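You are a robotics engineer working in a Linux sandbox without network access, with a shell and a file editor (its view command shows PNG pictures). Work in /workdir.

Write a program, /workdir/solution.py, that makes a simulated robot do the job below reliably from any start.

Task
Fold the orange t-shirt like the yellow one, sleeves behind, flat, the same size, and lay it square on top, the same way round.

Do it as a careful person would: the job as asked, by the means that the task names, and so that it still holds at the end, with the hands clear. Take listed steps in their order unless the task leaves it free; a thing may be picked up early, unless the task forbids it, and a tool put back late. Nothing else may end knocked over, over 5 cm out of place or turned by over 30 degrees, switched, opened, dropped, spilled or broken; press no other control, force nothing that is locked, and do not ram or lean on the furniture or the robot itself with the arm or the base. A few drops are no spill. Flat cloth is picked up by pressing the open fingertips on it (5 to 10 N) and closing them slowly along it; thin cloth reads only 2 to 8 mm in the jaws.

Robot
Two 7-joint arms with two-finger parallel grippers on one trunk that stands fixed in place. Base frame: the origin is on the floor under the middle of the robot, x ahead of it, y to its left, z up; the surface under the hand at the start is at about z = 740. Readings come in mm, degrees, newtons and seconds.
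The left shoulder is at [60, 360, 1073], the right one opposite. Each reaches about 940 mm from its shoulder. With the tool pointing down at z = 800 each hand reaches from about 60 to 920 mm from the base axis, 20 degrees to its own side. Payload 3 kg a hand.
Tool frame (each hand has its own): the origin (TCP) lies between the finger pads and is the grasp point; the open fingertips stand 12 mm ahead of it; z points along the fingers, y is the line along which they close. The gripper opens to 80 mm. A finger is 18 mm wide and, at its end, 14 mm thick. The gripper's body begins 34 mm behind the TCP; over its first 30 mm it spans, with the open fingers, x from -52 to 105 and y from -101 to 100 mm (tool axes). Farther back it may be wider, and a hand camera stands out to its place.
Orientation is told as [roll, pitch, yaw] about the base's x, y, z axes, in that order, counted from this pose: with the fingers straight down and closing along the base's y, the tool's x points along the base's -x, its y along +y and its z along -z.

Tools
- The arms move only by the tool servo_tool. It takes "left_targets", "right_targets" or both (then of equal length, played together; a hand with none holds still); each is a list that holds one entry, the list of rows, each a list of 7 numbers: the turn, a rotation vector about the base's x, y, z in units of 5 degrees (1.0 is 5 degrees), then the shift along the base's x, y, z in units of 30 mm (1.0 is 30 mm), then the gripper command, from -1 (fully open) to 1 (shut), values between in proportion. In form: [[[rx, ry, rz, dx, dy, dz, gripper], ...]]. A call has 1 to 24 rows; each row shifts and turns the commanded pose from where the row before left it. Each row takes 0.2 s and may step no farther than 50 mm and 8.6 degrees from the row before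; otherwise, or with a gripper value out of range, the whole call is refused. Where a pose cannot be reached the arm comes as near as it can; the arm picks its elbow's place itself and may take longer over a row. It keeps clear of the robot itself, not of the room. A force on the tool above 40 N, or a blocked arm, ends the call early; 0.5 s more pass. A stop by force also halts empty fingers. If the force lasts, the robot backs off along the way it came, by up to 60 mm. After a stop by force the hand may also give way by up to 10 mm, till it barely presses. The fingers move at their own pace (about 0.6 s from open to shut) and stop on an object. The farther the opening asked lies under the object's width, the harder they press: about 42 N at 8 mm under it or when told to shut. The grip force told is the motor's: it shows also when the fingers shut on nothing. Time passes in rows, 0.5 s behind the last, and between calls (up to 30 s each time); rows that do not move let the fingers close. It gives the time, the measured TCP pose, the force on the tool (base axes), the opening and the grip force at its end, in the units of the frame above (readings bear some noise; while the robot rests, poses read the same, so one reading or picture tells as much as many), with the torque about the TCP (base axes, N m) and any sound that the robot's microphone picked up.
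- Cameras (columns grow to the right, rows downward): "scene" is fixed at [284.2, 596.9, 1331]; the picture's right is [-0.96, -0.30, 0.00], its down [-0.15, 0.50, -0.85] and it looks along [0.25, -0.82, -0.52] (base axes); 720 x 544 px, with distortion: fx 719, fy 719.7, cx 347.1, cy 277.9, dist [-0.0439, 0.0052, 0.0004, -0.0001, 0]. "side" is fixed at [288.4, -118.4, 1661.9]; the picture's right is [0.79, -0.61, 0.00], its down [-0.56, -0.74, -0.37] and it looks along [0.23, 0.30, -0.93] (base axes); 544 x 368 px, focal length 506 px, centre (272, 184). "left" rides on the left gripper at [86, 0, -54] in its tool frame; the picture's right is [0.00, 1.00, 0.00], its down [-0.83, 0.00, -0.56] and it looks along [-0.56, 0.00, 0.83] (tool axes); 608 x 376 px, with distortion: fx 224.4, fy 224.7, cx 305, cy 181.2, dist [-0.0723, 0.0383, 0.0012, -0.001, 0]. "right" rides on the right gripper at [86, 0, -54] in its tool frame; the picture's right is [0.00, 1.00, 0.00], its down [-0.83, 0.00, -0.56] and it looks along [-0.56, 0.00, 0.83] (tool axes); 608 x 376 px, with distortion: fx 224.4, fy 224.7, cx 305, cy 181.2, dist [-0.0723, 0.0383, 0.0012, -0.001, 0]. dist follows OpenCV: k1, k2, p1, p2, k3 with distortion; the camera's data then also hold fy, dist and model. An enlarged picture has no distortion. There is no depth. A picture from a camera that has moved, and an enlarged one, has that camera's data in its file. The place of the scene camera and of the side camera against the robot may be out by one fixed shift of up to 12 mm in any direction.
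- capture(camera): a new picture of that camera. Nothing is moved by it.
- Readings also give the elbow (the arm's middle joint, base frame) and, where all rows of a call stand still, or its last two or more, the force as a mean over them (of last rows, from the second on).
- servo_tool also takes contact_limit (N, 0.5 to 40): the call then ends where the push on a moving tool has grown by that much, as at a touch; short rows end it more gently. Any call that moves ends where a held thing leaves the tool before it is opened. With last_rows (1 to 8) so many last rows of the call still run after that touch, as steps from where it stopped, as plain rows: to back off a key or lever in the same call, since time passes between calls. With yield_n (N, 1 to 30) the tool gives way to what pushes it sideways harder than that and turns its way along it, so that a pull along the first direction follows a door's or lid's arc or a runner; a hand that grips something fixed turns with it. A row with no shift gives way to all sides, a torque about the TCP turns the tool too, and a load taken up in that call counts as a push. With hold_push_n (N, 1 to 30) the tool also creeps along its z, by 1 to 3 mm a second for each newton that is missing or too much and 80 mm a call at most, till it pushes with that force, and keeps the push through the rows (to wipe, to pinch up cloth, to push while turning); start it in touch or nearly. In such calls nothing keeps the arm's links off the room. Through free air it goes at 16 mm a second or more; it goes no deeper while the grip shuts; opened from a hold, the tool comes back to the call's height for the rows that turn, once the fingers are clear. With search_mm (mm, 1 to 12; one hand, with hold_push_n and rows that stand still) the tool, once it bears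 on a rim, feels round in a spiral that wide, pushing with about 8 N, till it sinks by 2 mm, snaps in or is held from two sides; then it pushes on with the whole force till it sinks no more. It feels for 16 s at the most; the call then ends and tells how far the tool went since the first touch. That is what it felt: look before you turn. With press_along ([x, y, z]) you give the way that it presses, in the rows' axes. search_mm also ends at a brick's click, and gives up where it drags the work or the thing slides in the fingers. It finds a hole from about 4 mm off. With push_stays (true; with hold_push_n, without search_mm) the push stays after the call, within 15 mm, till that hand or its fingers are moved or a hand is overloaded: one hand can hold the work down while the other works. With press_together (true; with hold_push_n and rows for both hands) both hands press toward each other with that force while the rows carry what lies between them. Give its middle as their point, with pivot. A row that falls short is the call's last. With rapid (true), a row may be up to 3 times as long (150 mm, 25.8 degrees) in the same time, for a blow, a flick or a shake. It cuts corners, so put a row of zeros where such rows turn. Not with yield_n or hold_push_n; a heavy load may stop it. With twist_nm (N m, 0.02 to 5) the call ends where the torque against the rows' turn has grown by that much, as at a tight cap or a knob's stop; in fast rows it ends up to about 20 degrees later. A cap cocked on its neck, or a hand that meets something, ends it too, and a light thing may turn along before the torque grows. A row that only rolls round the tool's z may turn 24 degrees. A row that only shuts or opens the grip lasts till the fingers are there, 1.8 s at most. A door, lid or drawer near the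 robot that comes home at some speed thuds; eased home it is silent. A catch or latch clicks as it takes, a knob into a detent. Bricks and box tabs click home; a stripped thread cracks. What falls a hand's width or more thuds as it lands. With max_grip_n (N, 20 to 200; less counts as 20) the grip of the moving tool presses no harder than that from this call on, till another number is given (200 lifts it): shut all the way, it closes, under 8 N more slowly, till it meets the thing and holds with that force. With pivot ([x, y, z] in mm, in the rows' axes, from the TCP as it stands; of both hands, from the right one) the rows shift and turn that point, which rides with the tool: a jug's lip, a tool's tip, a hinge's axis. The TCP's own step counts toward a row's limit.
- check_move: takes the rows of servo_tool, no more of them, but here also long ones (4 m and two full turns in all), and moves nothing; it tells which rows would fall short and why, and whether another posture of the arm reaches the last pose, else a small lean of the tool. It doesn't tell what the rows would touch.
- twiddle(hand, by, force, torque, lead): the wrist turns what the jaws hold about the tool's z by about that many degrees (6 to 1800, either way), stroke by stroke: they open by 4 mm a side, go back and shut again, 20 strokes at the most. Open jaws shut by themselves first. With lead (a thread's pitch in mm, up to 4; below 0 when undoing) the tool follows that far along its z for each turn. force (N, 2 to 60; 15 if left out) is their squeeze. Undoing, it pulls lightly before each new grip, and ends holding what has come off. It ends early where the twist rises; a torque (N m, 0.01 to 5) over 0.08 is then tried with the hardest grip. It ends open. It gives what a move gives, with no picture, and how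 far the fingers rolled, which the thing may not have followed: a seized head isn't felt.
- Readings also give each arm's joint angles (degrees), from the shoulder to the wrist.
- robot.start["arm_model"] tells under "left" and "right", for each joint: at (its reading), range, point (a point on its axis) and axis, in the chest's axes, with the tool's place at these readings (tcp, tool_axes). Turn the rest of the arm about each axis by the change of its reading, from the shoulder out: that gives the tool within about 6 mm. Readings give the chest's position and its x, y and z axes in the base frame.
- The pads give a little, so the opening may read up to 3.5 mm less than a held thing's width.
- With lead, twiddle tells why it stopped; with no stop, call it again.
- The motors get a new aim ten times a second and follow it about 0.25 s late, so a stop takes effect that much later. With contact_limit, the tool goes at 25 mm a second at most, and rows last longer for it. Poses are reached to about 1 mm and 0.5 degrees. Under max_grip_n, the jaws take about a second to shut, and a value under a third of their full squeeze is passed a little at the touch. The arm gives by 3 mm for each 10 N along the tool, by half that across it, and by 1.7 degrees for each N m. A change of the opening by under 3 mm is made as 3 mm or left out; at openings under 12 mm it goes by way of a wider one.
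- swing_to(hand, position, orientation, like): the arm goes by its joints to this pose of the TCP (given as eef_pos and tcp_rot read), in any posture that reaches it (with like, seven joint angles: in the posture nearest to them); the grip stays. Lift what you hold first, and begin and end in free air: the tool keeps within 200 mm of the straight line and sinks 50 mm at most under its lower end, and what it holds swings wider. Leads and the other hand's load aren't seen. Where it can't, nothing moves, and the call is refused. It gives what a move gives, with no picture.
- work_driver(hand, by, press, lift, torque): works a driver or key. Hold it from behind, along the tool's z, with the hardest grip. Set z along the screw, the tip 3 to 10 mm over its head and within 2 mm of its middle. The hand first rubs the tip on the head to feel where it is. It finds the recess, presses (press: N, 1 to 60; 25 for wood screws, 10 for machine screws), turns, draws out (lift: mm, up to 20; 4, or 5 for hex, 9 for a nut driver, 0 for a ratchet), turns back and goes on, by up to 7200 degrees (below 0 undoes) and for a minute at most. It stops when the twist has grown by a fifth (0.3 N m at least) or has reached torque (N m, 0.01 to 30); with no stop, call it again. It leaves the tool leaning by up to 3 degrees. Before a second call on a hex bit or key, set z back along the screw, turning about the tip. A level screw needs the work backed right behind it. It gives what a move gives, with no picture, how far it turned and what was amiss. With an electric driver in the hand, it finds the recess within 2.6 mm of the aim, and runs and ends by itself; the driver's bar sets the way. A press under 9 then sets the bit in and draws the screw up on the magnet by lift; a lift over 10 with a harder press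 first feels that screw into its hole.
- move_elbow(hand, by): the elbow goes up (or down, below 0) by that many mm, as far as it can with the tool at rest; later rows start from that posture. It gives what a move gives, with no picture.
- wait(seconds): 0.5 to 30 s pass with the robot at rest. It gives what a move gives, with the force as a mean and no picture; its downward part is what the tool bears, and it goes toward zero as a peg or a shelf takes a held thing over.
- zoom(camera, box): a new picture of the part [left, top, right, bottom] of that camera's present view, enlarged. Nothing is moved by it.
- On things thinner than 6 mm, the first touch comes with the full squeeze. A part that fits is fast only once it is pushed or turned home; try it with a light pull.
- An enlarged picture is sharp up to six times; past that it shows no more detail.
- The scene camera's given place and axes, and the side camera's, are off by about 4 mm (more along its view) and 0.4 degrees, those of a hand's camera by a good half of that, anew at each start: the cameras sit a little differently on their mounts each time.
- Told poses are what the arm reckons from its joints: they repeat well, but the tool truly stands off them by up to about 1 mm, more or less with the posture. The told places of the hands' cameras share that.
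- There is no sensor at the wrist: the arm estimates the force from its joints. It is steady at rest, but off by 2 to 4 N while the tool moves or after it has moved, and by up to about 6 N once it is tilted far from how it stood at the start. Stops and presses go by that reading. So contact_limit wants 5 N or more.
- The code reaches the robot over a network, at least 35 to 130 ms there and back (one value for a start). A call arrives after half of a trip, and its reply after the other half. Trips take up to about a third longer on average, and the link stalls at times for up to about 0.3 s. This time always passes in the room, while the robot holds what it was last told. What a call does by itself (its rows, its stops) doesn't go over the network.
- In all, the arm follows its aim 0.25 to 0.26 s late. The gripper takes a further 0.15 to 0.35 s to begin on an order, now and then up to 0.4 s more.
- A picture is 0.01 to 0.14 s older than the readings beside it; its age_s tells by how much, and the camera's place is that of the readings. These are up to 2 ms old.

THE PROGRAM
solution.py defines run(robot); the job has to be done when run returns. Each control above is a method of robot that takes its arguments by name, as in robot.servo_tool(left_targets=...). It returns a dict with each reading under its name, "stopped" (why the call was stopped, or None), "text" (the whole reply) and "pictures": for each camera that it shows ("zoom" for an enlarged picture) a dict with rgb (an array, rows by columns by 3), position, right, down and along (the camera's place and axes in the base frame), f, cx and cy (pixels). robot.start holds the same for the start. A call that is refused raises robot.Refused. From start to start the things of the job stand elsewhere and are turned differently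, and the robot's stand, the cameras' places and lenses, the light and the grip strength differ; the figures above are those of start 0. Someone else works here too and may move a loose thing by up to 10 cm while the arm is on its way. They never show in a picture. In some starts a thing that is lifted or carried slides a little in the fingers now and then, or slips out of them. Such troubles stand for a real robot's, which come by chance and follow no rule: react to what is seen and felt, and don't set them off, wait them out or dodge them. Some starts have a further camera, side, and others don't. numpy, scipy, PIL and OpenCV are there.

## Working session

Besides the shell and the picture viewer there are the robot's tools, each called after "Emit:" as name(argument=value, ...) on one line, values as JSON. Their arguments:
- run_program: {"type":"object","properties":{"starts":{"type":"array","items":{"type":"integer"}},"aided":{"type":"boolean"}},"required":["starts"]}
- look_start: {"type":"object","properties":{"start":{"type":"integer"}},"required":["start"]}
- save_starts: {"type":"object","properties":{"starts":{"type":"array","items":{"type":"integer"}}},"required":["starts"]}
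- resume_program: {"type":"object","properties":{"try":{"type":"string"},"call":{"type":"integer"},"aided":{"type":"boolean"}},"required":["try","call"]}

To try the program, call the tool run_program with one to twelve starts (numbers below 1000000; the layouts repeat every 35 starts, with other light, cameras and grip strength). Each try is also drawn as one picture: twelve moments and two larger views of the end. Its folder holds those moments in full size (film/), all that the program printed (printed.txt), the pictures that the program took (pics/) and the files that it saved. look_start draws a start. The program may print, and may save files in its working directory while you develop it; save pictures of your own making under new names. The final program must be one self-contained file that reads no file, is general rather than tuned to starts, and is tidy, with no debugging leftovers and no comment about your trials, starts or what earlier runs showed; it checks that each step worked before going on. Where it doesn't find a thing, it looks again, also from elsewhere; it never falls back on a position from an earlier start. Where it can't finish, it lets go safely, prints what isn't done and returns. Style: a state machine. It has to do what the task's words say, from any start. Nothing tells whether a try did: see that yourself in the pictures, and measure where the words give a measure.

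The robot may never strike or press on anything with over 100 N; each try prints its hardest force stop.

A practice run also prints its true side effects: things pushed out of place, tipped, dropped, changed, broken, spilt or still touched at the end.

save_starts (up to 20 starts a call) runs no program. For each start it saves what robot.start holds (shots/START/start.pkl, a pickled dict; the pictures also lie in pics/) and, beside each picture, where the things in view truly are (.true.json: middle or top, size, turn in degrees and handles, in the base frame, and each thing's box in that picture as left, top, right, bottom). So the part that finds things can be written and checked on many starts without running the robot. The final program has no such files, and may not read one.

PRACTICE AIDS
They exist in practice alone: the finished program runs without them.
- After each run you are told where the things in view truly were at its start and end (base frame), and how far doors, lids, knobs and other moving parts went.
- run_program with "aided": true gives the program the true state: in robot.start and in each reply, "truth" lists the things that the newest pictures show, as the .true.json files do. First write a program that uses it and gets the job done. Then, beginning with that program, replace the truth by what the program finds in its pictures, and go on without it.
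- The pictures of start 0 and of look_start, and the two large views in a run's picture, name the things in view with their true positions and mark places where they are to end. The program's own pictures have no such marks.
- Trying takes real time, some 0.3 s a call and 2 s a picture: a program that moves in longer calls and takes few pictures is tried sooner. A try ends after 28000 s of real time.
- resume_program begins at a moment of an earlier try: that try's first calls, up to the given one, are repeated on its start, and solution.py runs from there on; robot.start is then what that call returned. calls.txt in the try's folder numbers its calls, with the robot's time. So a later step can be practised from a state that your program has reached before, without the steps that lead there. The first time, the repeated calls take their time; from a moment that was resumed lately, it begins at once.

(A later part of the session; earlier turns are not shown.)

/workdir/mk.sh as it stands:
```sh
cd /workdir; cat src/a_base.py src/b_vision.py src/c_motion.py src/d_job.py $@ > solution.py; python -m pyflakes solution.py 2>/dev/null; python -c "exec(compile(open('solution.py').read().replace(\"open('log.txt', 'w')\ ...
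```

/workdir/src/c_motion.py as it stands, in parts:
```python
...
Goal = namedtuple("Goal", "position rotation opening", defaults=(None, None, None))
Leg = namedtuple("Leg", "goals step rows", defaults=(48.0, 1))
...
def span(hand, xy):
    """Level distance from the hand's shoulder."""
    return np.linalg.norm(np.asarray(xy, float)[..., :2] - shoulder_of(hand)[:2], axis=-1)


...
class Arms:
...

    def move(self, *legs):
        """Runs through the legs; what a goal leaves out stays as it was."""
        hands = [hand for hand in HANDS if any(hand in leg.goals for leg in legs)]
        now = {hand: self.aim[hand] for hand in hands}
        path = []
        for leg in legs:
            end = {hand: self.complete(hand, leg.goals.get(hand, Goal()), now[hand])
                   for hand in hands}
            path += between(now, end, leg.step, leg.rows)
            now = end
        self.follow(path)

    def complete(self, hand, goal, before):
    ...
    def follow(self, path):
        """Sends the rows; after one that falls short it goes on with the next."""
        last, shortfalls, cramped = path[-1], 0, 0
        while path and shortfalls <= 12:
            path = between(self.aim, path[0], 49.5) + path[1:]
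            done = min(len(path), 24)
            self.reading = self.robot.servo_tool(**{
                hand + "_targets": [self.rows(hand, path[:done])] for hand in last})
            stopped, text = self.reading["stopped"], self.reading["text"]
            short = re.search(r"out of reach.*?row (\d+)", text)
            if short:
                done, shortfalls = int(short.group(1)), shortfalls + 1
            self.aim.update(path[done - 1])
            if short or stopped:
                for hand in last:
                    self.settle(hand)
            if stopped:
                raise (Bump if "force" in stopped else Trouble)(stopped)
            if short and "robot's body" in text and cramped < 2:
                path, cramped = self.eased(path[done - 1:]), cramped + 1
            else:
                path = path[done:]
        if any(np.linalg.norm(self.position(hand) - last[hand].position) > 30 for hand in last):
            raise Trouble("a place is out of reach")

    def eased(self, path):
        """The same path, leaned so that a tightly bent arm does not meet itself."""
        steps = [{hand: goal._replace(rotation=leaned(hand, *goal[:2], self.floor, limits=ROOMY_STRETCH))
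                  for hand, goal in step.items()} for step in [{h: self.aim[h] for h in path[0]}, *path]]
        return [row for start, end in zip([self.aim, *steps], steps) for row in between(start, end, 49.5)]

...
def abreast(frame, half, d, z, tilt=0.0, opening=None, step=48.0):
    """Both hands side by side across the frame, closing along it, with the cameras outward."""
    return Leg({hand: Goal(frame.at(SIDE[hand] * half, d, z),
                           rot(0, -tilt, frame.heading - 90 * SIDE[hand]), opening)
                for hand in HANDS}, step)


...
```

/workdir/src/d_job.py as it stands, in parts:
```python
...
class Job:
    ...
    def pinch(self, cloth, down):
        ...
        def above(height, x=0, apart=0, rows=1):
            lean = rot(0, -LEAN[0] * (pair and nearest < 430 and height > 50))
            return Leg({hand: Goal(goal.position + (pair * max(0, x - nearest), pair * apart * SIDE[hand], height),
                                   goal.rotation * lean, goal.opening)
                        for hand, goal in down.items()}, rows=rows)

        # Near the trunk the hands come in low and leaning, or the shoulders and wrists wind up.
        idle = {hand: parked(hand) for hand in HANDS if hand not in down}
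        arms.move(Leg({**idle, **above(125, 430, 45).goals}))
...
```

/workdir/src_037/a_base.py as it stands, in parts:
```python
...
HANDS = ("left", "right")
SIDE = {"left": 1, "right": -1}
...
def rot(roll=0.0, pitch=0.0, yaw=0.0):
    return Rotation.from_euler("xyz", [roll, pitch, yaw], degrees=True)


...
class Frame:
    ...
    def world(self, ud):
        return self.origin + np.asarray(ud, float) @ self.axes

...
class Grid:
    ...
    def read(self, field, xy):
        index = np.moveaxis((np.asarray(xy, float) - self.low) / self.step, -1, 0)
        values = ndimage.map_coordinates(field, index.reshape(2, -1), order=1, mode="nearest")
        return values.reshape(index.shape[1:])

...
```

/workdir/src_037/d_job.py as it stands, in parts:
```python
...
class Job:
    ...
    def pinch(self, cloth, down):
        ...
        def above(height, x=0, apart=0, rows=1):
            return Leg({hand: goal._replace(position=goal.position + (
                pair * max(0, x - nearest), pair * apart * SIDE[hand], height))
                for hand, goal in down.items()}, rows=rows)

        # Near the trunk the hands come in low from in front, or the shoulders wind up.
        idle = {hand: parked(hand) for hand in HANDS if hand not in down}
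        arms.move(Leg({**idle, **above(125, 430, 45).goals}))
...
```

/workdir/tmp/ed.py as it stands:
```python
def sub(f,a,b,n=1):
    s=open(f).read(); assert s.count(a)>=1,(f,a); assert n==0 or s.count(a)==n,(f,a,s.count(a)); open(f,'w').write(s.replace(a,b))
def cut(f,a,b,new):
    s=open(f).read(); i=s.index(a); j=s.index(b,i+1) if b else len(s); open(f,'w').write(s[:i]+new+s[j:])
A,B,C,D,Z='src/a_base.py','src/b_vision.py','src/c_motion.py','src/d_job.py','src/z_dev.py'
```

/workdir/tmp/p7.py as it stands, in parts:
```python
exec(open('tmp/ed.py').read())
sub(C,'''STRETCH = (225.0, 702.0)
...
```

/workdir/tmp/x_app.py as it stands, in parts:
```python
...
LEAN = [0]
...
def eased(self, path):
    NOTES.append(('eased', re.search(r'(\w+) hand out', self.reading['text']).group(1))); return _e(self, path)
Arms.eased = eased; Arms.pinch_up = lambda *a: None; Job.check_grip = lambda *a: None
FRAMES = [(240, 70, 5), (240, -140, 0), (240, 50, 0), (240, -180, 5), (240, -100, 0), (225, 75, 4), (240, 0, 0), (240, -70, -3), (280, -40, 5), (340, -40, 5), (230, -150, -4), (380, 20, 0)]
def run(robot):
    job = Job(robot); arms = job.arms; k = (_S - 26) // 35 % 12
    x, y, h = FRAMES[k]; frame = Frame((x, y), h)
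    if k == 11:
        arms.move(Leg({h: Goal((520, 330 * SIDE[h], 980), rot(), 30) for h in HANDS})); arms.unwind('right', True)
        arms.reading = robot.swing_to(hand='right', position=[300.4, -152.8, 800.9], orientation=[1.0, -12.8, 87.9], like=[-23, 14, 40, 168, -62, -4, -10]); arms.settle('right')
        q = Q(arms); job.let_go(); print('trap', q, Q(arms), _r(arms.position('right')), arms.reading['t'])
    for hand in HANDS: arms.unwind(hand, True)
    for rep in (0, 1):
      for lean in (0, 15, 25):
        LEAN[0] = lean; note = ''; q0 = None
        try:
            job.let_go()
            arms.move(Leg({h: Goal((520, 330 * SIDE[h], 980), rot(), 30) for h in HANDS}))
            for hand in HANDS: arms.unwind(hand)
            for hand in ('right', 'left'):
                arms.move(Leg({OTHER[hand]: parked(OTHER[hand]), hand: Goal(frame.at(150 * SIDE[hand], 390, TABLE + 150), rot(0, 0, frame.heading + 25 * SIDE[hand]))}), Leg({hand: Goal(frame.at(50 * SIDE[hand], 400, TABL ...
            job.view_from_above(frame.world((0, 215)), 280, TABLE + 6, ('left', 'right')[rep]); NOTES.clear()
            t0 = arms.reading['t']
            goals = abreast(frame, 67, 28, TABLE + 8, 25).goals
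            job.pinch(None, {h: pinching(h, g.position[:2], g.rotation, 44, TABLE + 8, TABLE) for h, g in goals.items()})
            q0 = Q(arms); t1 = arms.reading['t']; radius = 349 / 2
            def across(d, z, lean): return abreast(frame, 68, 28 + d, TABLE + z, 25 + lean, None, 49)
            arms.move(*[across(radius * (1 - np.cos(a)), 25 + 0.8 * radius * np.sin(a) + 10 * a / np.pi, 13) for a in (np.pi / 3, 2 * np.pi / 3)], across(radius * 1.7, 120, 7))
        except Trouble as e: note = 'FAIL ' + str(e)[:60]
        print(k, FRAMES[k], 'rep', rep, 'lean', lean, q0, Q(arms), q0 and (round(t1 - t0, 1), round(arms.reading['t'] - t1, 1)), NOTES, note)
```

Emit:
run_program(starts=[26,61,96,131,166,201,236,271,306,341,376,411], aided=true)

```text
start 26: the program ran to its end; ended at 179 s after 65 calls; force stops 0; side effects: none; picture: runs/041_start26/film.png
truly, at the start (base frame, mm): orange t-shirt middle [681.0, -41.0, 768.0], its own corners (two of the hem, then the upper outer ends) [[679.0, 2.0, 742.0], [674.0, -68.0, 741.0], [745.0, -13.0, 751.0], [704.0, 34.0, 741.0]], the middle of its top edge [710.0, 18.0, 754.0], 19% lying open; folded yellow t-shirt middle [735.0, 319.0, 771.0], turned -107.0 degrees; folded green t-shirt middle [742.0, 309.0, 750.0], turned -110.0 degrees
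truly, at the end (base frame, mm): orange t-shirt middle [681.0, -41.0, 768.0], its own corners (two of the hem, then the upper outer ends) [[679.0, 2.0, 742.0], [674.0, -68.0, 741.0], [745.0, -13.0, 751.0], [704.0, 34.0, 741.0]], the middle of its top edge [710.0, 18.0, 754.0], 19% lying open; folded yellow t-shirt middle [735.0, 319.0, 771.0], turned -107.0 degrees; folded green t-shirt middle [742.0, 309.0, 750.0], turned -110.0 degrees

start 61: the program ran to its end; ended at 173 s after 92 calls; force stops 0; side effects: none; picture: runs/041_start61/film.png
truly, at the start (base frame, mm): orange t-shirt middle [681.0, -41.0, 768.0], its own corners (two of the hem, then the upper outer ends) [[679.0, 2.0, 742.0], [674.0, -68.0, 741.0], [745.0, -13.0, 751.0], [704.0, 34.0, 741.0]], the middle of its top edge [710.0, 18.0, 754.0], 19% lying open; folded yellow t-shirt middle [735.0, 319.0, 771.0], turned -107.0 degrees; folded green t-shirt middle [742.0, 309.0, 750.0], turned -110.0 degrees
truly, at the end (base frame, mm): orange t-shirt middle [681.0, -41.0, 768.0], its own corners (two of the hem, then the upper outer ends) [[679.0, 2.0, 742.0], [674.0, -68.0, 741.0], [745.0, -13.0, 751.0], [704.0, 34.0, 741.0]], the middle of its top edge [710.0, 18.0, 754.0], 19% lying open

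start 96: the program ran to its end; ended at 166 s after 63 calls; force stops 0; side effects: none; picture: runs/041_start96/film.png
truly, at the start (base frame, mm): orange t-shirt middle [681.0, -41.0, 768.0], its own corners (two of the hem, then the upper outer ends) [[679.0, 2.0, 742.0], [674.0, -68.0, 741.0], [745.0, -13.0, 751.0], [704.0, 34.0, 741.0]], the middle of its top edge [710.0, 18.0, 754.0], 19% lying open; folded yellow t-shirt middle [735.0, 319.0, 771.0], turned -107.0 degrees; folded green t-shirt middle [742.0, 309.0, 750.0], turned -110.0 degrees
truly, at the end (base frame, mm): orange t-shirt middle [681.0, -41.0, 768.0], its own corners (two of the hem, then the upper outer ends) [[679.0, 2.0, 742.0], [674.0, -68.0, 741.0], [745.0, -13.0, 751.0], [704.0, 34.0, 741.0]], the middle of its top edge [710.0, 18.0, 754.0], 19% lying open; folded yellow t-shirt middle [735.0, 319.0, 771.0], turned -107.0 degrees; folded green t-shirt middle [742.0, 309.0, 750.0], turned -110.0 degrees

start 131: the program ran to its end; ended at 167 s after 64 calls; force stops 0; side effects: none; picture: runs/041_start131/film.png
truly, at the start (base frame, mm): orange t-shirt middle [681.0, -41.0, 768.0], its own corners (two of the hem, then the upper outer ends) [[679.0, 2.0, 742.0], [674.0, -68.0, 741.0], [745.0, -13.0, 751.0], [704.0, 34.0, 741.0]], the middle of its top edge [710.0, 18.0, 754.0], 19% lying open; folded yellow t-shirt middle [735.0, 319.0, 771.0], turned -107.0 degrees; folded green t-shirt middle [742.0, 309.0, 750.0], turned -110.0 degrees
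truly, at the end (base frame, mm): orange t-shirt middle [681.0, -41.0, 768.0], its own corners (two of the hem, then the upper outer ends) [[679.0, 2.0, 742.0], [674.0, -68.0, 741.0], [745.0, -13.0, 751.0], [704.0, 34.0, 741.0]], the middle of its top edge [710.0, 18.0, 754.0], 19% lying open; folded green t-shirt middle [742.0, 309.0, 750.0], turned -110.0 degrees; folded yellow t-shirt middle [735.0, 319.0, 771.0], turned -107.0 degrees

start 166: the program ran to its end; ended at 181 s after 65 calls; force stops 0; side effects: none; picture: runs/041_start166/film.png
truly, at the start (base frame, mm): orange t-shirt middle [681.0, -41.0, 768.0], its own corners (two of the hem, then the upper outer ends) [[679.0, 2.0, 742.0], [674.0, -68.0, 741.0], [745.0, -13.0, 751.0], [704.0, 34.0, 741.0]], the middle of its top edge [710.0, 18.0, 754.0], 19% lying open; folded yellow t-shirt middle [735.0, 319.0, 771.0], turned -107.0 degrees; folded green t-shirt middle [742.0, 309.0, 750.0], turned -110.0 degrees
truly, at the end (base frame, mm): orange t-shirt middle [681.0, -41.0, 768.0], its own corners (two of the hem, then the upper outer ends) [[679.0, 2.0, 742.0], [674.0, -68.0, 741.0], [745.0, -13.0, 751.0], [704.0, 34.0, 741.0]], the middle of its top edge [710.0, 18.0, 754.0], 19% lying open; folded yellow t-shirt middle [735.0, 319.0, 771.0], turned -107.0 degrees; folded green t-shirt middle [742.0, 309.0, 750.0], turned -110.0 degrees

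start 201: the program ran to its end; ended at 265 s after 166 calls; force stops 0; side effects: none; picture: runs/041_start201/film.png
truly, at the start (base frame, mm): orange t-shirt middle [681.0, -41.0, 768.0], its own corners (two of the hem, then the upper outer ends) [[679.0, 2.0, 742.0], [674.0, -68.0, 741.0], [745.0, -13.0, 751.0], [704.0, 34.0, 741.0]], the middle of its top edge [710.0, 18.0, 754.0], 19% lying open; folded yellow t-shirt middle [735.0, 319.0, 771.0], turned -107.0 degrees; folded green t-shirt middle [742.0, 309.0, 750.0], turned -110.0 degrees
truly, at the end (base frame, mm): orange t-shirt middle [681.0, -41.0, 768.0], its own corners (two of the hem, then the upper outer ends) [[679.0, 2.0, 742.0], [674.0, -68.0, 741.0], [745.0, -13.0, 751.0], [704.0, 34.0, 741.0]], the middle of its top edge [710.0, 18.0, 754.0], 19% lying open; folded yellow t-shirt middle [735.0, 319.0, 771.0], turned -107.0 degrees; folded green t-shirt middle [742.0, 309.0, 750.0], turned -110.0 degrees

start 236: the program ran to its end; ended at 161 s after 64 calls; force stops 0; side effects: none; picture: runs/041_start236/film.png
truly, at the start (base frame, mm): orange t-shirt middle [681.0, -41.0, 768.0], its own corners (two of the hem, then the upper outer ends) [[679.0, 2.0, 742.0], [674.0, -68.0, 741.0], [745.0, -13.0, 751.0], [704.0, 34.0, 741.0]], the middle of its top edge [710.0, 18.0, 754.0], 19% lying open; folded yellow t-shirt middle [735.0, 319.0, 771.0], turned -107.0 degrees; folded green t-shirt middle [742.0, 309.0, 750.0], turned -110.0 degrees
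truly, at the end (base frame, mm): orange t-shirt middle [681.0, -41.0, 768.0], its own corners (two of the hem, then the upper outer ends) [[679.0, 2.0, 742.0], [674.0, -68.0, 741.0], [745.0, -13.0, 751.0], [704.0, 34.0, 741.0]], the middle of its top edge [710.0, 18.0, 754.0], 19% lying open; folded yellow t-shirt middle [735.0, 319.0, 771.0], turned -107.0 degrees; folded green t-shirt middle [742.0, 309.0, 750.0], turned -110.0 degrees

start 271: the program ran to its end; ended at 167 s after 65 calls; force stops 0; side effects: none; picture: runs/041_start271/film.png
truly, at the start (base frame, mm): orange t-shirt middle [681.0, -41.0, 768.0], its own corners (two of the hem, then the upper outer ends) [[679.0, 2.0, 742.0], [674.0, -68.0, 741.0], [745.0, -13.0, 751.0], [704.0, 34.0, 741.0]], the middle of its top edge [710.0, 18.0, 754.0], 19% lying open; folded yellow t-shirt middle [735.0, 319.0, 771.0], turned -107.0 degrees; folded green t-shirt middle [742.0, 309.0, 750.0], turned -110.0 degrees
truly, at the end (base frame, mm): orange t-shirt middle [681.0, -41.0, 768.0], its own corners (two of the hem, then the upper outer ends) [[679.0, 2.0, 742.0], [674.0, -68.0, 741.0], [745.0, -13.0, 751.0], [704.0, 34.0, 741.0]], the middle of its top edge [710.0, 18.0, 754.0], 19% lying open; folded yellow t-shirt middle [735.0, 319.0, 771.0], turned -107.0 degrees; folded green t-shirt middle [742.0, 309.0, 750.0], turned -110.0 degrees

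start 306: the program ran to its end; ended at 158 s after 63 calls; force stops 0; side effects: none; picture: runs/041_start306/film.png
truly, at the start (base frame, mm): orange t-shirt middle [681.0, -41.0, 768.0], its own corners (two of the hem, then the upper outer ends) [[679.0, 2.0, 742.0], [674.0, -68.0, 741.0], [745.0, -13.0, 751.0], [704.0, 34.0, 741.0]], the middle of its top edge [710.0, 18.0, 754.0], 19% lying open; folded yellow t-shirt middle [735.0, 319.0, 771.0], turned -107.0 degrees; folded green t-shirt middle [742.0, 309.0, 750.0], turned -110.0 degrees
truly, at the end (base frame, mm): orange t-shirt middle [681.0, -41.0, 768.0], its own corners (two of the hem, then the upper outer ends) [[679.0, 2.0, 742.0], [674.0, -68.0, 741.0], [745.0, -13.0, 751.0], [704.0, 34.0, 741.0]], the middle of its top edge [710.0, 18.0, 754.0], 19% lying open; folded yellow t-shirt middle [735.0, 319.0, 771.0], turned -107.0 degrees; folded green t-shirt middle [742.0, 309.0, 750.0], turned -110.0 degrees

start 341: the program ran to its end; ended at 159 s after 65 calls; force stops 0; side effects: none; picture: runs/041_start341/film.png
truly, at the start (base frame, mm): orange t-shirt middle [681.0, -41.0, 768.0], its own corners (two of the hem, then the upper outer ends) [[679.0, 2.0, 742.0], [674.0, -68.0, 741.0], [745.0, -13.0, 751.0], [704.0, 34.0, 741.0]], the middle of its top edge [710.0, 18.0, 754.0], 19% lying open; folded yellow t-shirt middle [735.0, 319.0, 771.0], turned -107.0 degrees; folded green t-shirt middle [742.0, 309.0, 750.0], turned -110.0 degrees
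truly, at the end (base frame, mm): orange t-shirt middle [681.0, -41.0, 768.0], its own corners (two of the hem, then the upper outer ends) [[679.0, 2.0, 742.0], [674.0, -68.0, 741.0], [745.0, -13.0, 751.0], [704.0, 34.0, 741.0]], the middle of its top edge [710.0, 18.0, 754.0], 19% lying open; folded yellow t-shirt middle [735.0, 319.0, 771.0], turned -107.0 degrees; folded green t-shirt middle [742.0, 309.0, 750.0], turned -110.0 degrees

start 376: the program ran to its end; ended at 159 s after 68 calls; force stops 0; side effects: none; picture: runs/041_start376/film.png
truly, at the start (base frame, mm): orange t-shirt middle [681.0, -41.0, 768.0], its own corners (two of the hem, then the upper outer ends) [[679.0, 2.0, 742.0], [674.0, -68.0, 741.0], [745.0, -13.0, 751.0], [704.0, 34.0, 741.0]], the middle of its top edge [710.0, 18.0, 754.0], 19% lying open; folded yellow t-shirt middle [735.0, 319.0, 771.0], turned -107.0 degrees; folded green t-shirt middle [742.0, 309.0, 750.0], turned -110.0 degrees
truly, at the end (base frame, mm): orange t-shirt middle [681.0, -41.0, 768.0], its own corners (two of the hem, then the upper outer ends) [[679.0, 2.0, 742.0], [674.0, -68.0, 741.0], [745.0, -13.0, 751.0], [704.0, 34.0, 741.0]], the middle of its top edge [710.0, 18.0, 754.0], 19% lying open

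start 411: the program ran to its end; ended at 195 s after 83 calls; force stops 0; side effects: none; picture: runs/041_start411/film.png
truly, at the start (base frame, mm): orange t-shirt middle [681.0, -41.0, 768.0], its own corners (two of the hem, then the upper outer ends) [[679.0, 2.0, 742.0], [674.0, -68.0, 741.0], [745.0, -13.0, 751.0], [704.0, 34.0, 741.0]], the middle of its top edge [710.0, 18.0, 754.0], 19% lying open; folded yellow t-shirt middle [735.0, 319.0, 771.0], turned -107.0 degrees; folded green t-shirt middle [742.0, 309.0, 750.0], turned -110.0 degrees
truly, at the end (base frame, mm): orange t-shirt middle [681.0, -41.0, 768.0], its own corners (two of the hem, then the upper outer ends) [[679.0, 2.0, 742.0], [674.0, -68.0, 741.0], [745.0, -13.0, 751.0], [704.0, 34.0, 741.0]], the middle of its top edge [710.0, 18.0, 754.0], 19% lying open; folded yellow t-shirt middle [735.0, 319.0, 771.0], turned -107.0 degrees; folded green t-shirt middle [742.0, 309.0, 750.0], turned -110.0 degrees
```

```bash
cd /workdir; cat runs/041_*/log.txt | grep -v '^trouble' | sort -s -k1,1n | sed 's/, / /g' | cut -c1-220
```

```text
0 (240 70 5) rep 0 lean 0 [[170 -17 -13] [157 -10 -23]] [[136 33 20] [116 -29 23]] (7.8 5.5) [] 
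0 (240 70 5) rep 0 lean 15 [[170 26 -12] [152 47 -28]] [[136 -30 19] [116 22 22]] (6.7 3.7) [] 
0 (240 70 5) rep 0 lean 25 [[167 49 -14] [136 134 1]] [[137 17 17] [114 47 29]] (7.1 4.2) [] 
0 (240 70 5) rep 1 lean 0 [[167 -50 -13] [139 126 6]] [[136 30 19] [114 46 28]] (8.3 5.7) [] 
0 (240 70 5) rep 1 lean 15 [[171 -18 -12] [139 123 7]] [[137 29 19] [113 49 30]] (7.5 4.6) [] 
0 (240 70 5) rep 1 lean 25 [[171 -2 -12] [140 122 10]] [[137 28 18] [113 54 32]] (8.4 4.9) [] 
trap [[142 0 46] [167 -64 -4]] [[142 0 46] [153 -44 50]] [420 -183 974] 21.2
1 (240 -140 0) rep 0 lean 0 None [[141 72 -5] [167 -24 30]] None [] FAIL stopped in row 5 (left hand): the arm was blocked (arm near 
1 (240 -140 0) rep 0 lean 15 [[140 121 54] [166 -63 19]] [[142 117 59] [174 -28 5]] (11.2 10.9) [] FAIL a place is out of reach
1 (240 -140 0) rep 0 lean 25 None [[131 144 5] [170 -35 21]] None [] FAIL stopped in row 4 (left hand): the arm was blocked (arm near 
1 (240 -140 0) rep 1 lean 0 None [[131 164 -33] [150 18 49]] None [] FAIL a place is out of reach
1 (240 -140 0) rep 1 lean 15 [[148 20 -22] [170 20 8]] [[115 -3 16] [129 74 56]] (10.2 3.7) [] 
1 (240 -140 0) rep 1 lean 25 None [[131 143 5] [172 11 18]] None [] FAIL stopped in row 4 (left hand): the arm was blocked (arm near 
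2 (240 50 0) rep 0 lean 0 [[168 40 -33] [141 138 7]] [[131 21 21] [122 48 25]] (8.8 2.4) [] 
2 (240 50 0) rep 0 lean 15 [[154 130 11] [140 141 6]] [[129 50 28] [123 40 21]] (9.1 3.2) [] 
2 (240 50 0) rep 0 lean 25 [[156 126 17] [140 141 6]] [[128 61 34] [122 42 22]] (7.5 3.3) [] 
2 (240 50 0) rep 1 lean 0 [[168 38 -32] [141 138 7]] [[132 19 19] [122 49 24]] (9.7 2.7) [] 
2 (240 50 0) rep 1 lean 15 [[161 -120 44] [141 137 8]] [[127 -72 44] [121 49 25]] (7.3 3.2) [] 
2 (240 50 0) rep 1 lean 25 [[160 -121 38] [141 137 8]] [[127 -69 41] [121 52 26]] (8.2 3.2) [] 
3 (240 -180 5) rep 0 lean 0 [[144 10 -21] [169 106 41]] [[116 -18 12] [127 73 62]] (8.3 2.6) [] 
3 (240 -180 5) rep 0 lean 15 [[133 -117 34] [165 105 12]] [[110 -72 32] [132 32 33]] (11.8 2.5) [] 
3 (240 -180 5) rep 0 lean 25 [[133 -118 39] [173 56 -16]] [[109 -77 36] [133 21 30]] (7.1 3.4) [] 
3 (240 -180 5) rep 1 lean 0 [[133 -118 37] [169 106 41]] [[110 -75 34] [127 73 62]] (9.1 3.2) [] 
3 (240 -180 5) rep 1 lean 15 [[134 -119 42] [166 104 10]] [[110 -80 39] [132 29 33]] (10.8 3.3) [] 
3 (240 -180 5) rep 1 lean 25 [[134 -119 40] [166 102 15]] [[110 -78 36] [131 38 36]] (8.1 2.5) [] 
4 (240 -100 0) rep 0 lean 0 [[138 124 12] [166 -57 0]] [[114 68 35] [134 -28 24]] (7.1 5.6) [] 
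4 (240 -100 0) rep 0 lean 15 [[154 3 -24] [162 -78 9]] [[119 -25 18] [134 27 24]] (7.5 6.5) [] 
4 (240 -100 0) rep 0 lean 25 [[133 142 2] [163 -76 7]] [[116 55 26] [134 27 23]] (7.0 7.2) [] 
4 (240 -100 0) rep 1 lean 0 [[152 36 -27] [162 -78 9]] [[120 12 16] [134 23 23]] (9.2 6.8) [] 
4 (240 -100 0) rep 1 lean 15 [[133 141 2] [164 -67 3]] [[116 55 27] [134 26 23]] (9.2 6.8) [] 
4 (240 -100 0) rep 1 lean 25 [[136 131 6] [169 -36 -3]] [[116 54 26] [134 27 23]] (7.8 5.8) [] 
5 (225 75 4) rep 0 lean 0 [[161 -83 8] [158 -14 -25]] [[168 -62 -2] [158 -28 -19]] (7.0 10.4) [('eased' 'left') ('eased' 'left')] FAIL a place is out of reach
5 (225 75 4) rep 0 lean 15 [[161 -83 6] [155 40 -29]] [[168 -60 -2] [156 38 -20]] (9.2 10.4) [('eased' 'left') ('eased' 'left')] FAIL a place is out of reach
5 (225 75 4) rep 0 lean 25 [[162 -78 3] [148 -120 43]] [[173 -19 -4] [149 -113 39]] (9.4 4.0) [] FAIL stopped in row 3 (left hand): the arm was blocked (arm near 
5 (225 75 4) rep 1 lean 0 [[162 -83 7] [146 -119 34]] [[168 -61 -2] [147 -110 28]] (7.0 11.9) [('eased' 'left') ('eased' 'left')] FAIL a place is out of reach
5 (225 75 4) rep 1 lean 15 [[161 -81 5] [158 -9 -25]] [[168 -60 -2] [158 -22 -18]] (9.1 11.2) [('eased' 'left') ('eased' 'left')] FAIL a place is out of reach
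5 (225 75 4) rep 1 lean 25 [[162 -77 2] [137 139 3]] [[140 18 16] [117 52 28]] (9.4 6.9) [] 
6 (240 0 0) rep 0 lean 0 [[150 131 14] [167 5 -30]] [[124 62 33] [129 -19 18]] (6.1 3.3) [] 
6 (240 0 0) rep 0 lean 15 [[152 128 20] [147 142 8]] [[123 70 40] [126 45 24]] (8.7 3.2) [] 
6 (240 0 0) rep 0 lean 25 [[157 -124 46] [148 140 9]] [[123 -75 45] [126 46 24]] (7.7 3.2) [] 
6 (240 0 0) rep 1 lean 0 [[157 -123 41] [148 137 11]] [[123 -72 42] [126 52 27]] (7.0 3.1) [] 
6 (240 0 0) rep 1 lean 15 [[157 -124 44] [149 134 12]] [[124 -76 44] [125 56 30]] (7.3 3.1) [] 
6 (240 0 0) rep 1 lean 25 [[158 -124 46] [150 131 15]] [[124 -74 44] [124 61 33]] (7.6 3.3) [] 
7 (240 -70 -3) rep 0 lean 0 [[146 -118 35] [166 -57 -18]] [[114 -69 40] [135 27 20]] (7.7 5.6) [] 
7 (240 -70 -3) rep 0 lean 15 [[148 -119 43] [169 -40 -16]] [[114 -73 43] [135 31 21]] (7.4 5.0) [] 
7 (240 -70 -3) rep 0 lean 25 [[147 -119 41] [172 -6 -15]] [[114 -74 44] [135 31 20]] (7.2 5.0) [] 
7 (240 -70 -3) rep 1 lean 0 [[147 -119 40] [171 11 -14]] [[114 -74 44] [134 30 21]] (7.1 4.6) [] 
7 (240 -70 -3) rep 1 lean 15 [[148 -120 43] [168 45 -16]] [[114 -73 43] [136 19 18]] (8.1 3.5) [] 
7 (240 -70 -3) rep 1 lean 25 [[148 -120 42] [165 62 -20]] [[114 -73 43] [135 31 20]] (7.2 3.3) [] 
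8 (280 -40 5) rep 0 lean 0 [[148 121 33] [148 120 5]] [[117 88 57] [118 28 29]] (8.7 3.2) [] 
8 (280 -40 5) rep 0 lean 15 [[150 -122 45] [148 119 5]] [[117 -76 43] [118 30 30]] (7.2 3.2) [] 
8 (280 -40 5) rep 0 lean 25 [[149 -122 43] [148 118 6]] [[117 -76 44] [118 31 30]] (7.8 3.1) [] 
8 (280 -40 5) rep 1 lean 0 [[149 -121 40] [149 116 9]] [[118 -74 42] [117 39 32]] (6.3 3.1) [] 
8 (280 -40 5) rep 1 lean 15 [[150 -122 45] [150 114 13]] [[118 -75 42] [117 46 35]] (7.0 3.1) [] 
8 (280 -40 5) rep 1 lean 25 [[150 -122 44] [151 113 17]] [[118 -77 45] [116 54 39]] (8.1 3.2) [] 
9 (340 -40 5) rep 0 lean 0 [[136 117 6] [155 38 -10]] [[108 46 32] [106 13 34]] (6.1 2.5) [] 
9 (340 -40 5) rep 0 lean 15 [[141 112 28] [145 89 -1]] [[105 80 54] [104 28 37]] (6.9 3.2) [] 
9 (340 -40 5) rep 0 lean 25 [[142 -113 38] [146 93 9]] [[106 -68 44] [104 37 39]] (6.7 3.2) [] 
9 (340 -40 5) rep 1 lean 0 [[142 -112 33] [146 96 14]] [[106 -66 43] [103 46 43]] (6.3 2.6) [] 
9 (340 -40 5) rep 1 lean 15 [[142 -113 36] [146 99 22]] [[106 -69 45] [102 58 50]] (7.2 2.8) [] 
9 (340 -40 5) rep 1 lean 25 [[142 -113 38] [145 93 6]] [[106 -70 46] [104 34 38]] (7.6 2.7) [] 
10 (230 -150 -4) rep 0 lean 0 [[145 31 -20] [166 -59 28]] [[110 12 19] [138 39 28]] (6.6 5.9) [] 
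10 (230 -150 -4) rep 0 lean 15 None [[132 136 6] [170 -37 32]] None [] FAIL stopped in row 1 (left hand): the arm was blocked (arm near 
10 (230 -150 -4) rep 0 lean 25 None [[131 164 -33] [148 -38 60]] None [] FAIL a place is out of reach
10 (230 -150 -4) rep 1 lean 0 [[147 -2 -18] [170 4 14]] [[110 -22 20] [137 48 31]] (7.8 4.2) [] 
10 (230 -150 -4) rep 1 lean 15 [[147 -10 -19] [170 9 15]] [[110 -30 22] [137 47 31]] (8.7 3.6) [] 
10 (230 -150 -4) rep 1 lean 25 None [[143 125 57] [171 -24 26]] None [] FAIL stopped in row 4 (left hand): the arm was blocked (arm near 
11 (380 20 0) rep 0 lean 0 [[146 57 -9] [137 -83 -2]] [[100 21 35] [94 -45 42]] (6.8 2.7) [] 
11 (380 20 0) rep 0 lean 15 [[140 97 16] [146 -36 -9]] [[97 51 45] [96 -32 37]] (7.2 2.6) [] 
11 (380 20 0) rep 0 lean 25 [[146 60 -8] [139 74 -5]] [[100 20 35] [96 29 36]] (8.2 3.2) [] 
11 (380 20 0) rep 1 lean 0 [[148 49 -9] [137 89 8]] [[100 18 35] [95 42 41]] (7.7 3.2) [] 
11 (380 20 0) rep 1 lean 15 [[146 57 -9] [137 96 19]] [[99 20 35] [93 59 49]] (8.4 3.3) [] 
11 (380 20 0) rep 1 lean 25 [[146 56 -8] [137 90 7]] [[99 20 34] [95 40 40]] (9.1 3.2) [] 
```

```bash
cd /workdir && python - <<'E'
exec(open('tmp/ed.py').read())
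sub(D,'''            lean = rot(0, -LEAN[0] * (pair and nearest < 430 and height > 50))
            return Leg({hand: Goal(goal.position + (pair * max(0, x - nearest), pair * apart * SIDE[hand], height),
                                   goal.rotation * lean, goal.opening)
                        for hand, goal in down.items()}, rows=rows)

        # Near the trunk the hands come in low and leaning, or the shoulders and wrists wind up.
''','''            return Leg({hand: goal._replace(position=goal.position + (
                pair * max(0, x - nearest), pair * apart * SIDE[hand], height))
                for hand, goal in down.items()}, rows=rows)

        # Near the trunk the hands come in low from in front, or the shoulders wind up.
''')
sub(C,'''                path, cramped = self.eased(path[done - 1:]), cramped + 1
''','''                here = {hand: self.aim[hand] for hand in last}
                path, cramped = self.eased([here, *path[done - 1:]]), cramped + 1
''')
sub(C,'''for hand, goal in step.items()} for step in [{h: self.aim[h] for h in path[0]}, *path]]''','''for hand, goal in step.items()} for step in path]''')
sub(C,'''    def move(self, *legs):''','''    def move(self, *legs, ease=False):''')
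sub(C,'''        self.follow(path)
''','''        self.follow(self.eased(path) if ease else path)
''')
s=open('tmp/x_app.py').read()
s=s.replace("FRAMES = [","FRAMES = [(250,-140,0),(235,-150,-4),(250,-180,5),(235,-185,3),(240,70,5),(225,75,4),(240,-100,0),(225,-110,0),(260,-130,3),(230,50,0),(245,-165,0),(220,90,5)] #")
s=s.replace("if k == 11:","if 0:").replace("for rep in (0, 1):","for rep in (0, 1, 0):").replace("for lean in (0, 15, 25):","for lean in (0, 1):")
s=s.replace("NOTES.append(('eased', re.search(r'(\\w+) hand out', self.reading['text']).group(1)));","NOTES.append('body' in self.reading['text']);")
s=s.replace("            goals = abreast(frame, 67, 28,","            inset = next((d for d in range(28, 70, 2) if min(span(h, frame.world((68 * SIDE[h], d))) for h in HANDS) > 310), 70)\n            goals = abreast(frame, 67, inset,")
s=s.replace("radius = 349 / 2","radius = (433 - 2 * inset) / 2").replace("68, 28 + d,","68, inset + d,").replace("across(radius * 1.7, 120, 7))","across(radius * 1.7, 120, 7), ease=lean)").replace("'lean', lean,","'ease', lean, inset,")
open('tmp/x_app.py','w').write(s)
E
sh mk.sh tmp/x_app.py; tail -22 tmp/x_app.py | cut -c1-170
```

```text
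        arms.reading = robot.swing_to(hand='right', position=[300.4, -152.8, 800.9], orientation=[1.0, -12.8, 87.9], like=[-23, 14, 40, 168, -62, -4, -10]); arms.settle('
        q = Q(arms); job.let_go(); print('trap', q, Q(arms), _r(arms.position('right')), arms.reading['t'])
    for hand in HANDS: arms.unwind(hand, True)
    for rep in (0, 1, 0):
      for lean in (0, 1):
        LEAN[0] = lean; note = ''; q0 = None
        try:
            job.let_go()
            arms.move(Leg({h: Goal((520, 330 * SIDE[h], 980), rot(), 30) for h in HANDS}))
            for hand in HANDS: arms.unwind(hand)
            for hand in ('right', 'left'):
                arms.move(Leg({OTHER[hand]: parked(OTHER[hand]), hand: Goal(frame.at(150 * SIDE[hand], 390, TABLE + 150), rot(0, 0, frame.heading + 25 * SIDE[hand]))}), L
            job.view_from_above(frame.world((0, 215)), 280, TABLE + 6, ('left', 'right')[rep]); NOTES.clear()
            t0 = arms.reading['t']
            inset = next((d for d in range(28, 70, 2) if min(span(h, frame.world((68 * SIDE[h], d))) for h in HANDS) > 310), 70)
            goals = abreast(frame, 67, inset, TABLE + 8, 25).goals
            job.pinch(None, {h: pinching(h, g.position[:2], g.rotation, 44, TABLE + 8, TABLE) for h, g in goals.items()})
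            q0 = Q(arms); t1 = arms.reading['t']; radius = (433 - 2 * inset) / 2
            def across(d, z, lean): return abreast(frame, 68, inset + d, TABLE + z, 25 + lean, None, 49)
            arms.move(*[across(radius * (1 - np.cos(a)), 25 + 0.8 * radius * np.sin(a) + 10 * a / np.pi, 13) for a in (np.pi / 3, 2 * np.pi / 3)], across(radius * 1.7, 12
        except Trouble as e: note = 'FAIL ' + str(e)[:60]
        print(k, FRAMES[k], 'rep', rep, 'ease', lean, inset, q0, Q(arms), q0 and (round(t1 - t0, 1), round(arms.reading['t'] - t1, 1)), NOTES, note)
```

Emit:
run_program(starts=[26,61,96,131,166,201,236,271,306,341,376,411], aided=true)

```text
start 26: the program ran to its end; ended at 157 s after 64 calls; force stops 0; side effects: none; picture: runs/042_start26/film.png
truly, at the start (base frame, mm): orange t-shirt middle [681.0, -41.0, 768.0], its own corners (two of the hem, then the upper outer ends) [[679.0, 2.0, 742.0], [674.0, -68.0, 741.0], [745.0, -13.0, 751.0], [704.0, 34.0, 741.0]], the middle of its top edge [710.0, 18.0, 754.0], 19% lying open; folded yellow t-shirt middle [735.0, 319.0, 771.0], turned -107.0 degrees; folded green t-shirt middle [742.0, 309.0, 750.0], turned -110.0 degrees
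truly, at the end (base frame, mm): orange t-shirt middle [681.0, -41.0, 768.0], its own corners (two of the hem, then the upper outer ends) [[679.0, 2.0, 742.0], [674.0, -68.0, 741.0], [745.0, -13.0, 751.0], [704.0, 34.0, 741.0]], the middle of its top edge [710.0, 18.0, 754.0], 19% lying open; folded yellow t-shirt middle [735.0, 319.0, 771.0], turned -107.0 degrees; folded green t-shirt middle [742.0, 309.0, 750.0], turned -110.0 degrees

start 61: the program ran to its end; ended at 181 s after 66 calls; force stops 0; side effects: none; picture: runs/042_start61/film.png
truly, at the start (base frame, mm): orange t-shirt middle [681.0, -41.0, 768.0], its own corners (two of the hem, then the upper outer ends) [[679.0, 2.0, 742.0], [674.0, -68.0, 741.0], [745.0, -13.0, 751.0], [704.0, 34.0, 741.0]], the middle of its top edge [710.0, 18.0, 754.0], 19% lying open; folded yellow t-shirt middle [735.0, 319.0, 771.0], turned -107.0 degrees; folded green t-shirt middle [742.0, 309.0, 750.0], turned -110.0 degrees
truly, at the end (base frame, mm): orange t-shirt middle [681.0, -41.0, 768.0], its own corners (two of the hem, then the upper outer ends) [[679.0, 2.0, 742.0], [674.0, -68.0, 741.0], [745.0, -13.0, 751.0], [704.0, 34.0, 741.0]], the middle of its top edge [710.0, 18.0, 754.0], 19% lying open

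start 96: the program ran to its end; ended at 138 s after 62 calls; force stops 0; side effects: none; picture: runs/042_start96/film.png
truly, at the start (base frame, mm): orange t-shirt middle [681.0, -41.0, 768.0], its own corners (two of the hem, then the upper outer ends) [[679.0, 2.0, 742.0], [674.0, -68.0, 741.0], [745.0, -13.0, 751.0], [704.0, 34.0, 741.0]], the middle of its top edge [710.0, 18.0, 754.0], 19% lying open; folded yellow t-shirt middle [735.0, 319.0, 771.0], turned -107.0 degrees; folded green t-shirt middle [742.0, 309.0, 750.0], turned -110.0 degrees
truly, at the end (base frame, mm): orange t-shirt middle [681.0, -41.0, 768.0], its own corners (two of the hem, then the upper outer ends) [[679.0, 2.0, 742.0], [674.0, -68.0, 741.0], [745.0, -13.0, 751.0], [704.0, 34.0, 741.0]], the middle of its top edge [710.0, 18.0, 754.0], 19% lying open; folded green t-shirt middle [742.0, 309.0, 750.0], turned -110.0 degrees; folded yellow t-shirt middle [735.0, 319.0, 771.0], turned -107.0 degrees

start 131: the program ran to its end; ended at 170 s after 67 calls; force stops 0; side effects: none; picture: runs/042_start131/film.png
truly, at the start (base frame, mm): orange t-shirt middle [681.0, -41.0, 768.0], its own corners (two of the hem, then the upper outer ends) [[679.0, 2.0, 742.0], [674.0, -68.0, 741.0], [745.0, -13.0, 751.0], [704.0, 34.0, 741.0]], the middle of its top edge [710.0, 18.0, 754.0], 19% lying open; folded yellow t-shirt middle [735.0, 319.0, 771.0], turned -107.0 degrees; folded green t-shirt middle [742.0, 309.0, 750.0], turned -110.0 degrees
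truly, at the end (base frame, mm): orange t-shirt middle [681.0, -41.0, 768.0], its own corners (two of the hem, then the upper outer ends) [[679.0, 2.0, 742.0], [674.0, -68.0, 741.0], [745.0, -13.0, 751.0], [704.0, 34.0, 741.0]], the middle of its top edge [710.0, 18.0, 754.0], 19% lying open

start 166: the program ran to its end; ended at 192 s after 73 calls; force stops 0; side effects: none; picture: runs/042_start166/film.png
truly, at the start (base frame, mm): orange t-shirt middle [681.0, -41.0, 768.0], its own corners (two of the hem, then the upper outer ends) [[679.0, 2.0, 742.0], [674.0, -68.0, 741.0], [745.0, -13.0, 751.0], [704.0, 34.0, 741.0]], the middle of its top edge [710.0, 18.0, 754.0], 19% lying open; folded yellow t-shirt middle [735.0, 319.0, 771.0], turned -107.0 degrees; folded green t-shirt middle [742.0, 309.0, 750.0], turned -110.0 degrees
truly, at the end (base frame, mm): orange t-shirt middle [681.0, -41.0, 768.0], its own corners (two of the hem, then the upper outer ends) [[679.0, 2.0, 742.0], [674.0, -68.0, 741.0], [745.0, -13.0, 751.0], [704.0, 34.0, 741.0]], the middle of its top edge [710.0, 18.0, 754.0], 19% lying open; folded yellow t-shirt middle [735.0, 319.0, 771.0], turned -107.0 degrees; folded green t-shirt middle [742.0, 309.0, 750.0], turned -110.0 degrees

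start 201: the program ran to its end; ended at 184 s after 68 calls; force stops 0; side effects: none; picture: runs/042_start201/film.png
truly, at the start (base frame, mm): orange t-shirt middle [681.0, -41.0, 768.0], its own corners (two of the hem, then the upper outer ends) [[679.0, 2.0, 742.0], [674.0, -68.0, 741.0], [745.0, -13.0, 751.0], [704.0, 34.0, 741.0]], the middle of its top edge [710.0, 18.0, 754.0], 19% lying open; folded yellow t-shirt middle [735.0, 319.0, 771.0], turned -107.0 degrees; folded green t-shirt middle [742.0, 309.0, 750.0], turned -110.0 degrees
truly, at the end (base frame, mm): orange t-shirt middle [681.0, -41.0, 768.0], its own corners (two of the hem, then the upper outer ends) [[679.0, 2.0, 742.0], [674.0, -68.0, 741.0], [745.0, -13.0, 751.0], [704.0, 34.0, 741.0]], the middle of its top edge [710.0, 18.0, 754.0], 19% lying open; folded yellow t-shirt middle [735.0, 319.0, 771.0], turned -107.0 degrees; folded green t-shirt middle [742.0, 309.0, 750.0], turned -110.0 degrees

start 236: the program ran to its end; ended at 151 s after 64 calls; force stops 0; side effects: none; picture: runs/042_start236/film.png
truly, at the start (base frame, mm): orange t-shirt middle [681.0, -41.0, 768.0], its own corners (two of the hem, then the upper outer ends) [[679.0, 2.0, 742.0], [674.0, -68.0, 741.0], [745.0, -13.0, 751.0], [704.0, 34.0, 741.0]], the middle of its top edge [710.0, 18.0, 754.0], 19% lying open; folded yellow t-shirt middle [735.0, 319.0, 771.0], turned -107.0 degrees; folded green t-shirt middle [742.0, 309.0, 750.0], turned -110.0 degrees
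truly, at the end (base frame, mm): orange t-shirt middle [681.0, -41.0, 768.0], its own corners (two of the hem, then the upper outer ends) [[679.0, 2.0, 742.0], [674.0, -68.0, 741.0], [745.0, -13.0, 751.0], [704.0, 34.0, 741.0]], the middle of its top edge [710.0, 18.0, 754.0], 19% lying open; folded yellow t-shirt middle [735.0, 319.0, 771.0], turned -107.0 degrees; folded green t-shirt middle [742.0, 309.0, 750.0], turned -110.0 degrees

start 271: the program ran to its end; ended at 174 s after 64 calls; force stops 0; side effects: none; picture: runs/042_start271/film.png
truly, at the start (base frame, mm): orange t-shirt middle [681.0, -41.0, 768.0], its own corners (two of the hem, then the upper outer ends) [[679.0, 2.0, 742.0], [674.0, -68.0, 741.0], [745.0, -13.0, 751.0], [704.0, 34.0, 741.0]], the middle of its top edge [710.0, 18.0, 754.0], 19% lying open; folded yellow t-shirt middle [735.0, 319.0, 771.0], turned -107.0 degrees; folded green t-shirt middle [742.0, 309.0, 750.0], turned -110.0 degrees
truly, at the end (base frame, mm): orange t-shirt middle [681.0, -41.0, 768.0], its own corners (two of the hem, then the upper outer ends) [[679.0, 2.0, 742.0], [674.0, -68.0, 741.0], [745.0, -13.0, 751.0], [704.0, 34.0, 741.0]], the middle of its top edge [710.0, 18.0, 754.0], 19% lying open; folded yellow t-shirt middle [735.0, 319.0, 771.0], turned -107.0 degrees; folded green t-shirt middle [742.0, 309.0, 750.0], turned -110.0 degrees

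start 306: the program ran to its end; ended at 145 s after 62 calls; force stops 0; side effects: none; picture: runs/042_start306/film.png
truly, at the start (base frame, mm): orange t-shirt middle [681.0, -41.0, 768.0], its own corners (two of the hem, then the upper outer ends) [[679.0, 2.0, 742.0], [674.0, -68.0, 741.0], [745.0, -13.0, 751.0], [704.0, 34.0, 741.0]], the middle of its top edge [710.0, 18.0, 754.0], 19% lying open; folded yellow t-shirt middle [735.0, 319.0, 771.0], turned -107.0 degrees; folded green t-shirt middle [742.0, 309.0, 750.0], turned -110.0 degrees
truly, at the end (base frame, mm): orange t-shirt middle [681.0, -41.0, 768.0], its own corners (two of the hem, then the upper outer ends) [[679.0, 2.0, 742.0], [674.0, -68.0, 741.0], [745.0, -13.0, 751.0], [704.0, 34.0, 741.0]], the middle of its top edge [710.0, 18.0, 754.0], 19% lying open; folded yellow t-shirt middle [735.0, 319.0, 771.0], turned -107.0 degrees; folded green t-shirt middle [742.0, 309.0, 750.0], turned -110.0 degrees

start 341: the program ran to its end; ended at 161 s after 64 calls; force stops 0; side effects: none; picture: runs/042_start341/film.png
truly, at the start (base frame, mm): orange t-shirt middle [681.0, -41.0, 768.0], its own corners (two of the hem, then the upper outer ends) [[679.0, 2.0, 742.0], [674.0, -68.0, 741.0], [745.0, -13.0, 751.0], [704.0, 34.0, 741.0]], the middle of its top edge [710.0, 18.0, 754.0], 19% lying open; folded yellow t-shirt middle [735.0, 319.0, 771.0], turned -107.0 degrees; folded green t-shirt middle [742.0, 309.0, 750.0], turned -110.0 degrees
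truly, at the end (base frame, mm): orange t-shirt middle [681.0, -41.0, 768.0], its own corners (two of the hem, then the upper outer ends) [[679.0, 2.0, 742.0], [674.0, -68.0, 741.0], [745.0, -13.0, 751.0], [704.0, 34.0, 741.0]], the middle of its top edge [710.0, 18.0, 754.0], 19% lying open; folded yellow t-shirt middle [735.0, 319.0, 771.0], turned -107.0 degrees; folded green t-shirt middle [742.0, 309.0, 750.0], turned -110.0 degrees

start 376: the program ran to its end; ended at 150 s after 64 calls; force stops 0; side effects: none; picture: runs/042_start376/film.png
truly, at the start (base frame, mm): orange t-shirt middle [681.0, -41.0, 768.0], its own corners (two of the hem, then the upper outer ends) [[679.0, 2.0, 742.0], [674.0, -68.0, 741.0], [745.0, -13.0, 751.0], [704.0, 34.0, 741.0]], the middle of its top edge [710.0, 18.0, 754.0], 19% lying open; folded yellow t-shirt middle [735.0, 319.0, 771.0], turned -107.0 degrees; folded green t-shirt middle [742.0, 309.0, 750.0], turned -110.0 degrees
truly, at the end (base frame, mm): orange t-shirt middle [681.0, -41.0, 768.0], its own corners (two of the hem, then the upper outer ends) [[679.0, 2.0, 742.0], [674.0, -68.0, 741.0], [745.0, -13.0, 751.0], [704.0, 34.0, 741.0]], the middle of its top edge [710.0, 18.0, 754.0], 19% lying open

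start 411: the program ran to its end; ended at 191 s after 71 calls; force stops 0; side effects: none; picture: runs/042_start411/film.png
truly, at the start (base frame, mm): orange t-shirt middle [681.0, -41.0, 768.0], its own corners (two of the hem, then the upper outer ends) [[679.0, 2.0, 742.0], [674.0, -68.0, 741.0], [745.0, -13.0, 751.0], [704.0, 34.0, 741.0]], the middle of its top edge [710.0, 18.0, 754.0], 19% lying open; folded yellow t-shirt middle [735.0, 319.0, 771.0], turned -107.0 degrees; folded green t-shirt middle [742.0, 309.0, 750.0], turned -110.0 degrees
truly, at the end (base frame, mm): orange t-shirt middle [681.0, -41.0, 768.0], its own corners (two of the hem, then the upper outer ends) [[679.0, 2.0, 742.0], [674.0, -68.0, 741.0], [745.0, -13.0, 751.0], [704.0, 34.0, 741.0]], the middle of its top edge [710.0, 18.0, 754.0], 19% lying open; folded yellow t-shirt middle [735.0, 319.0, 771.0], turned -107.0 degrees; folded green t-shirt middle [742.0, 309.0, 750.0], turned -110.0 degrees
```

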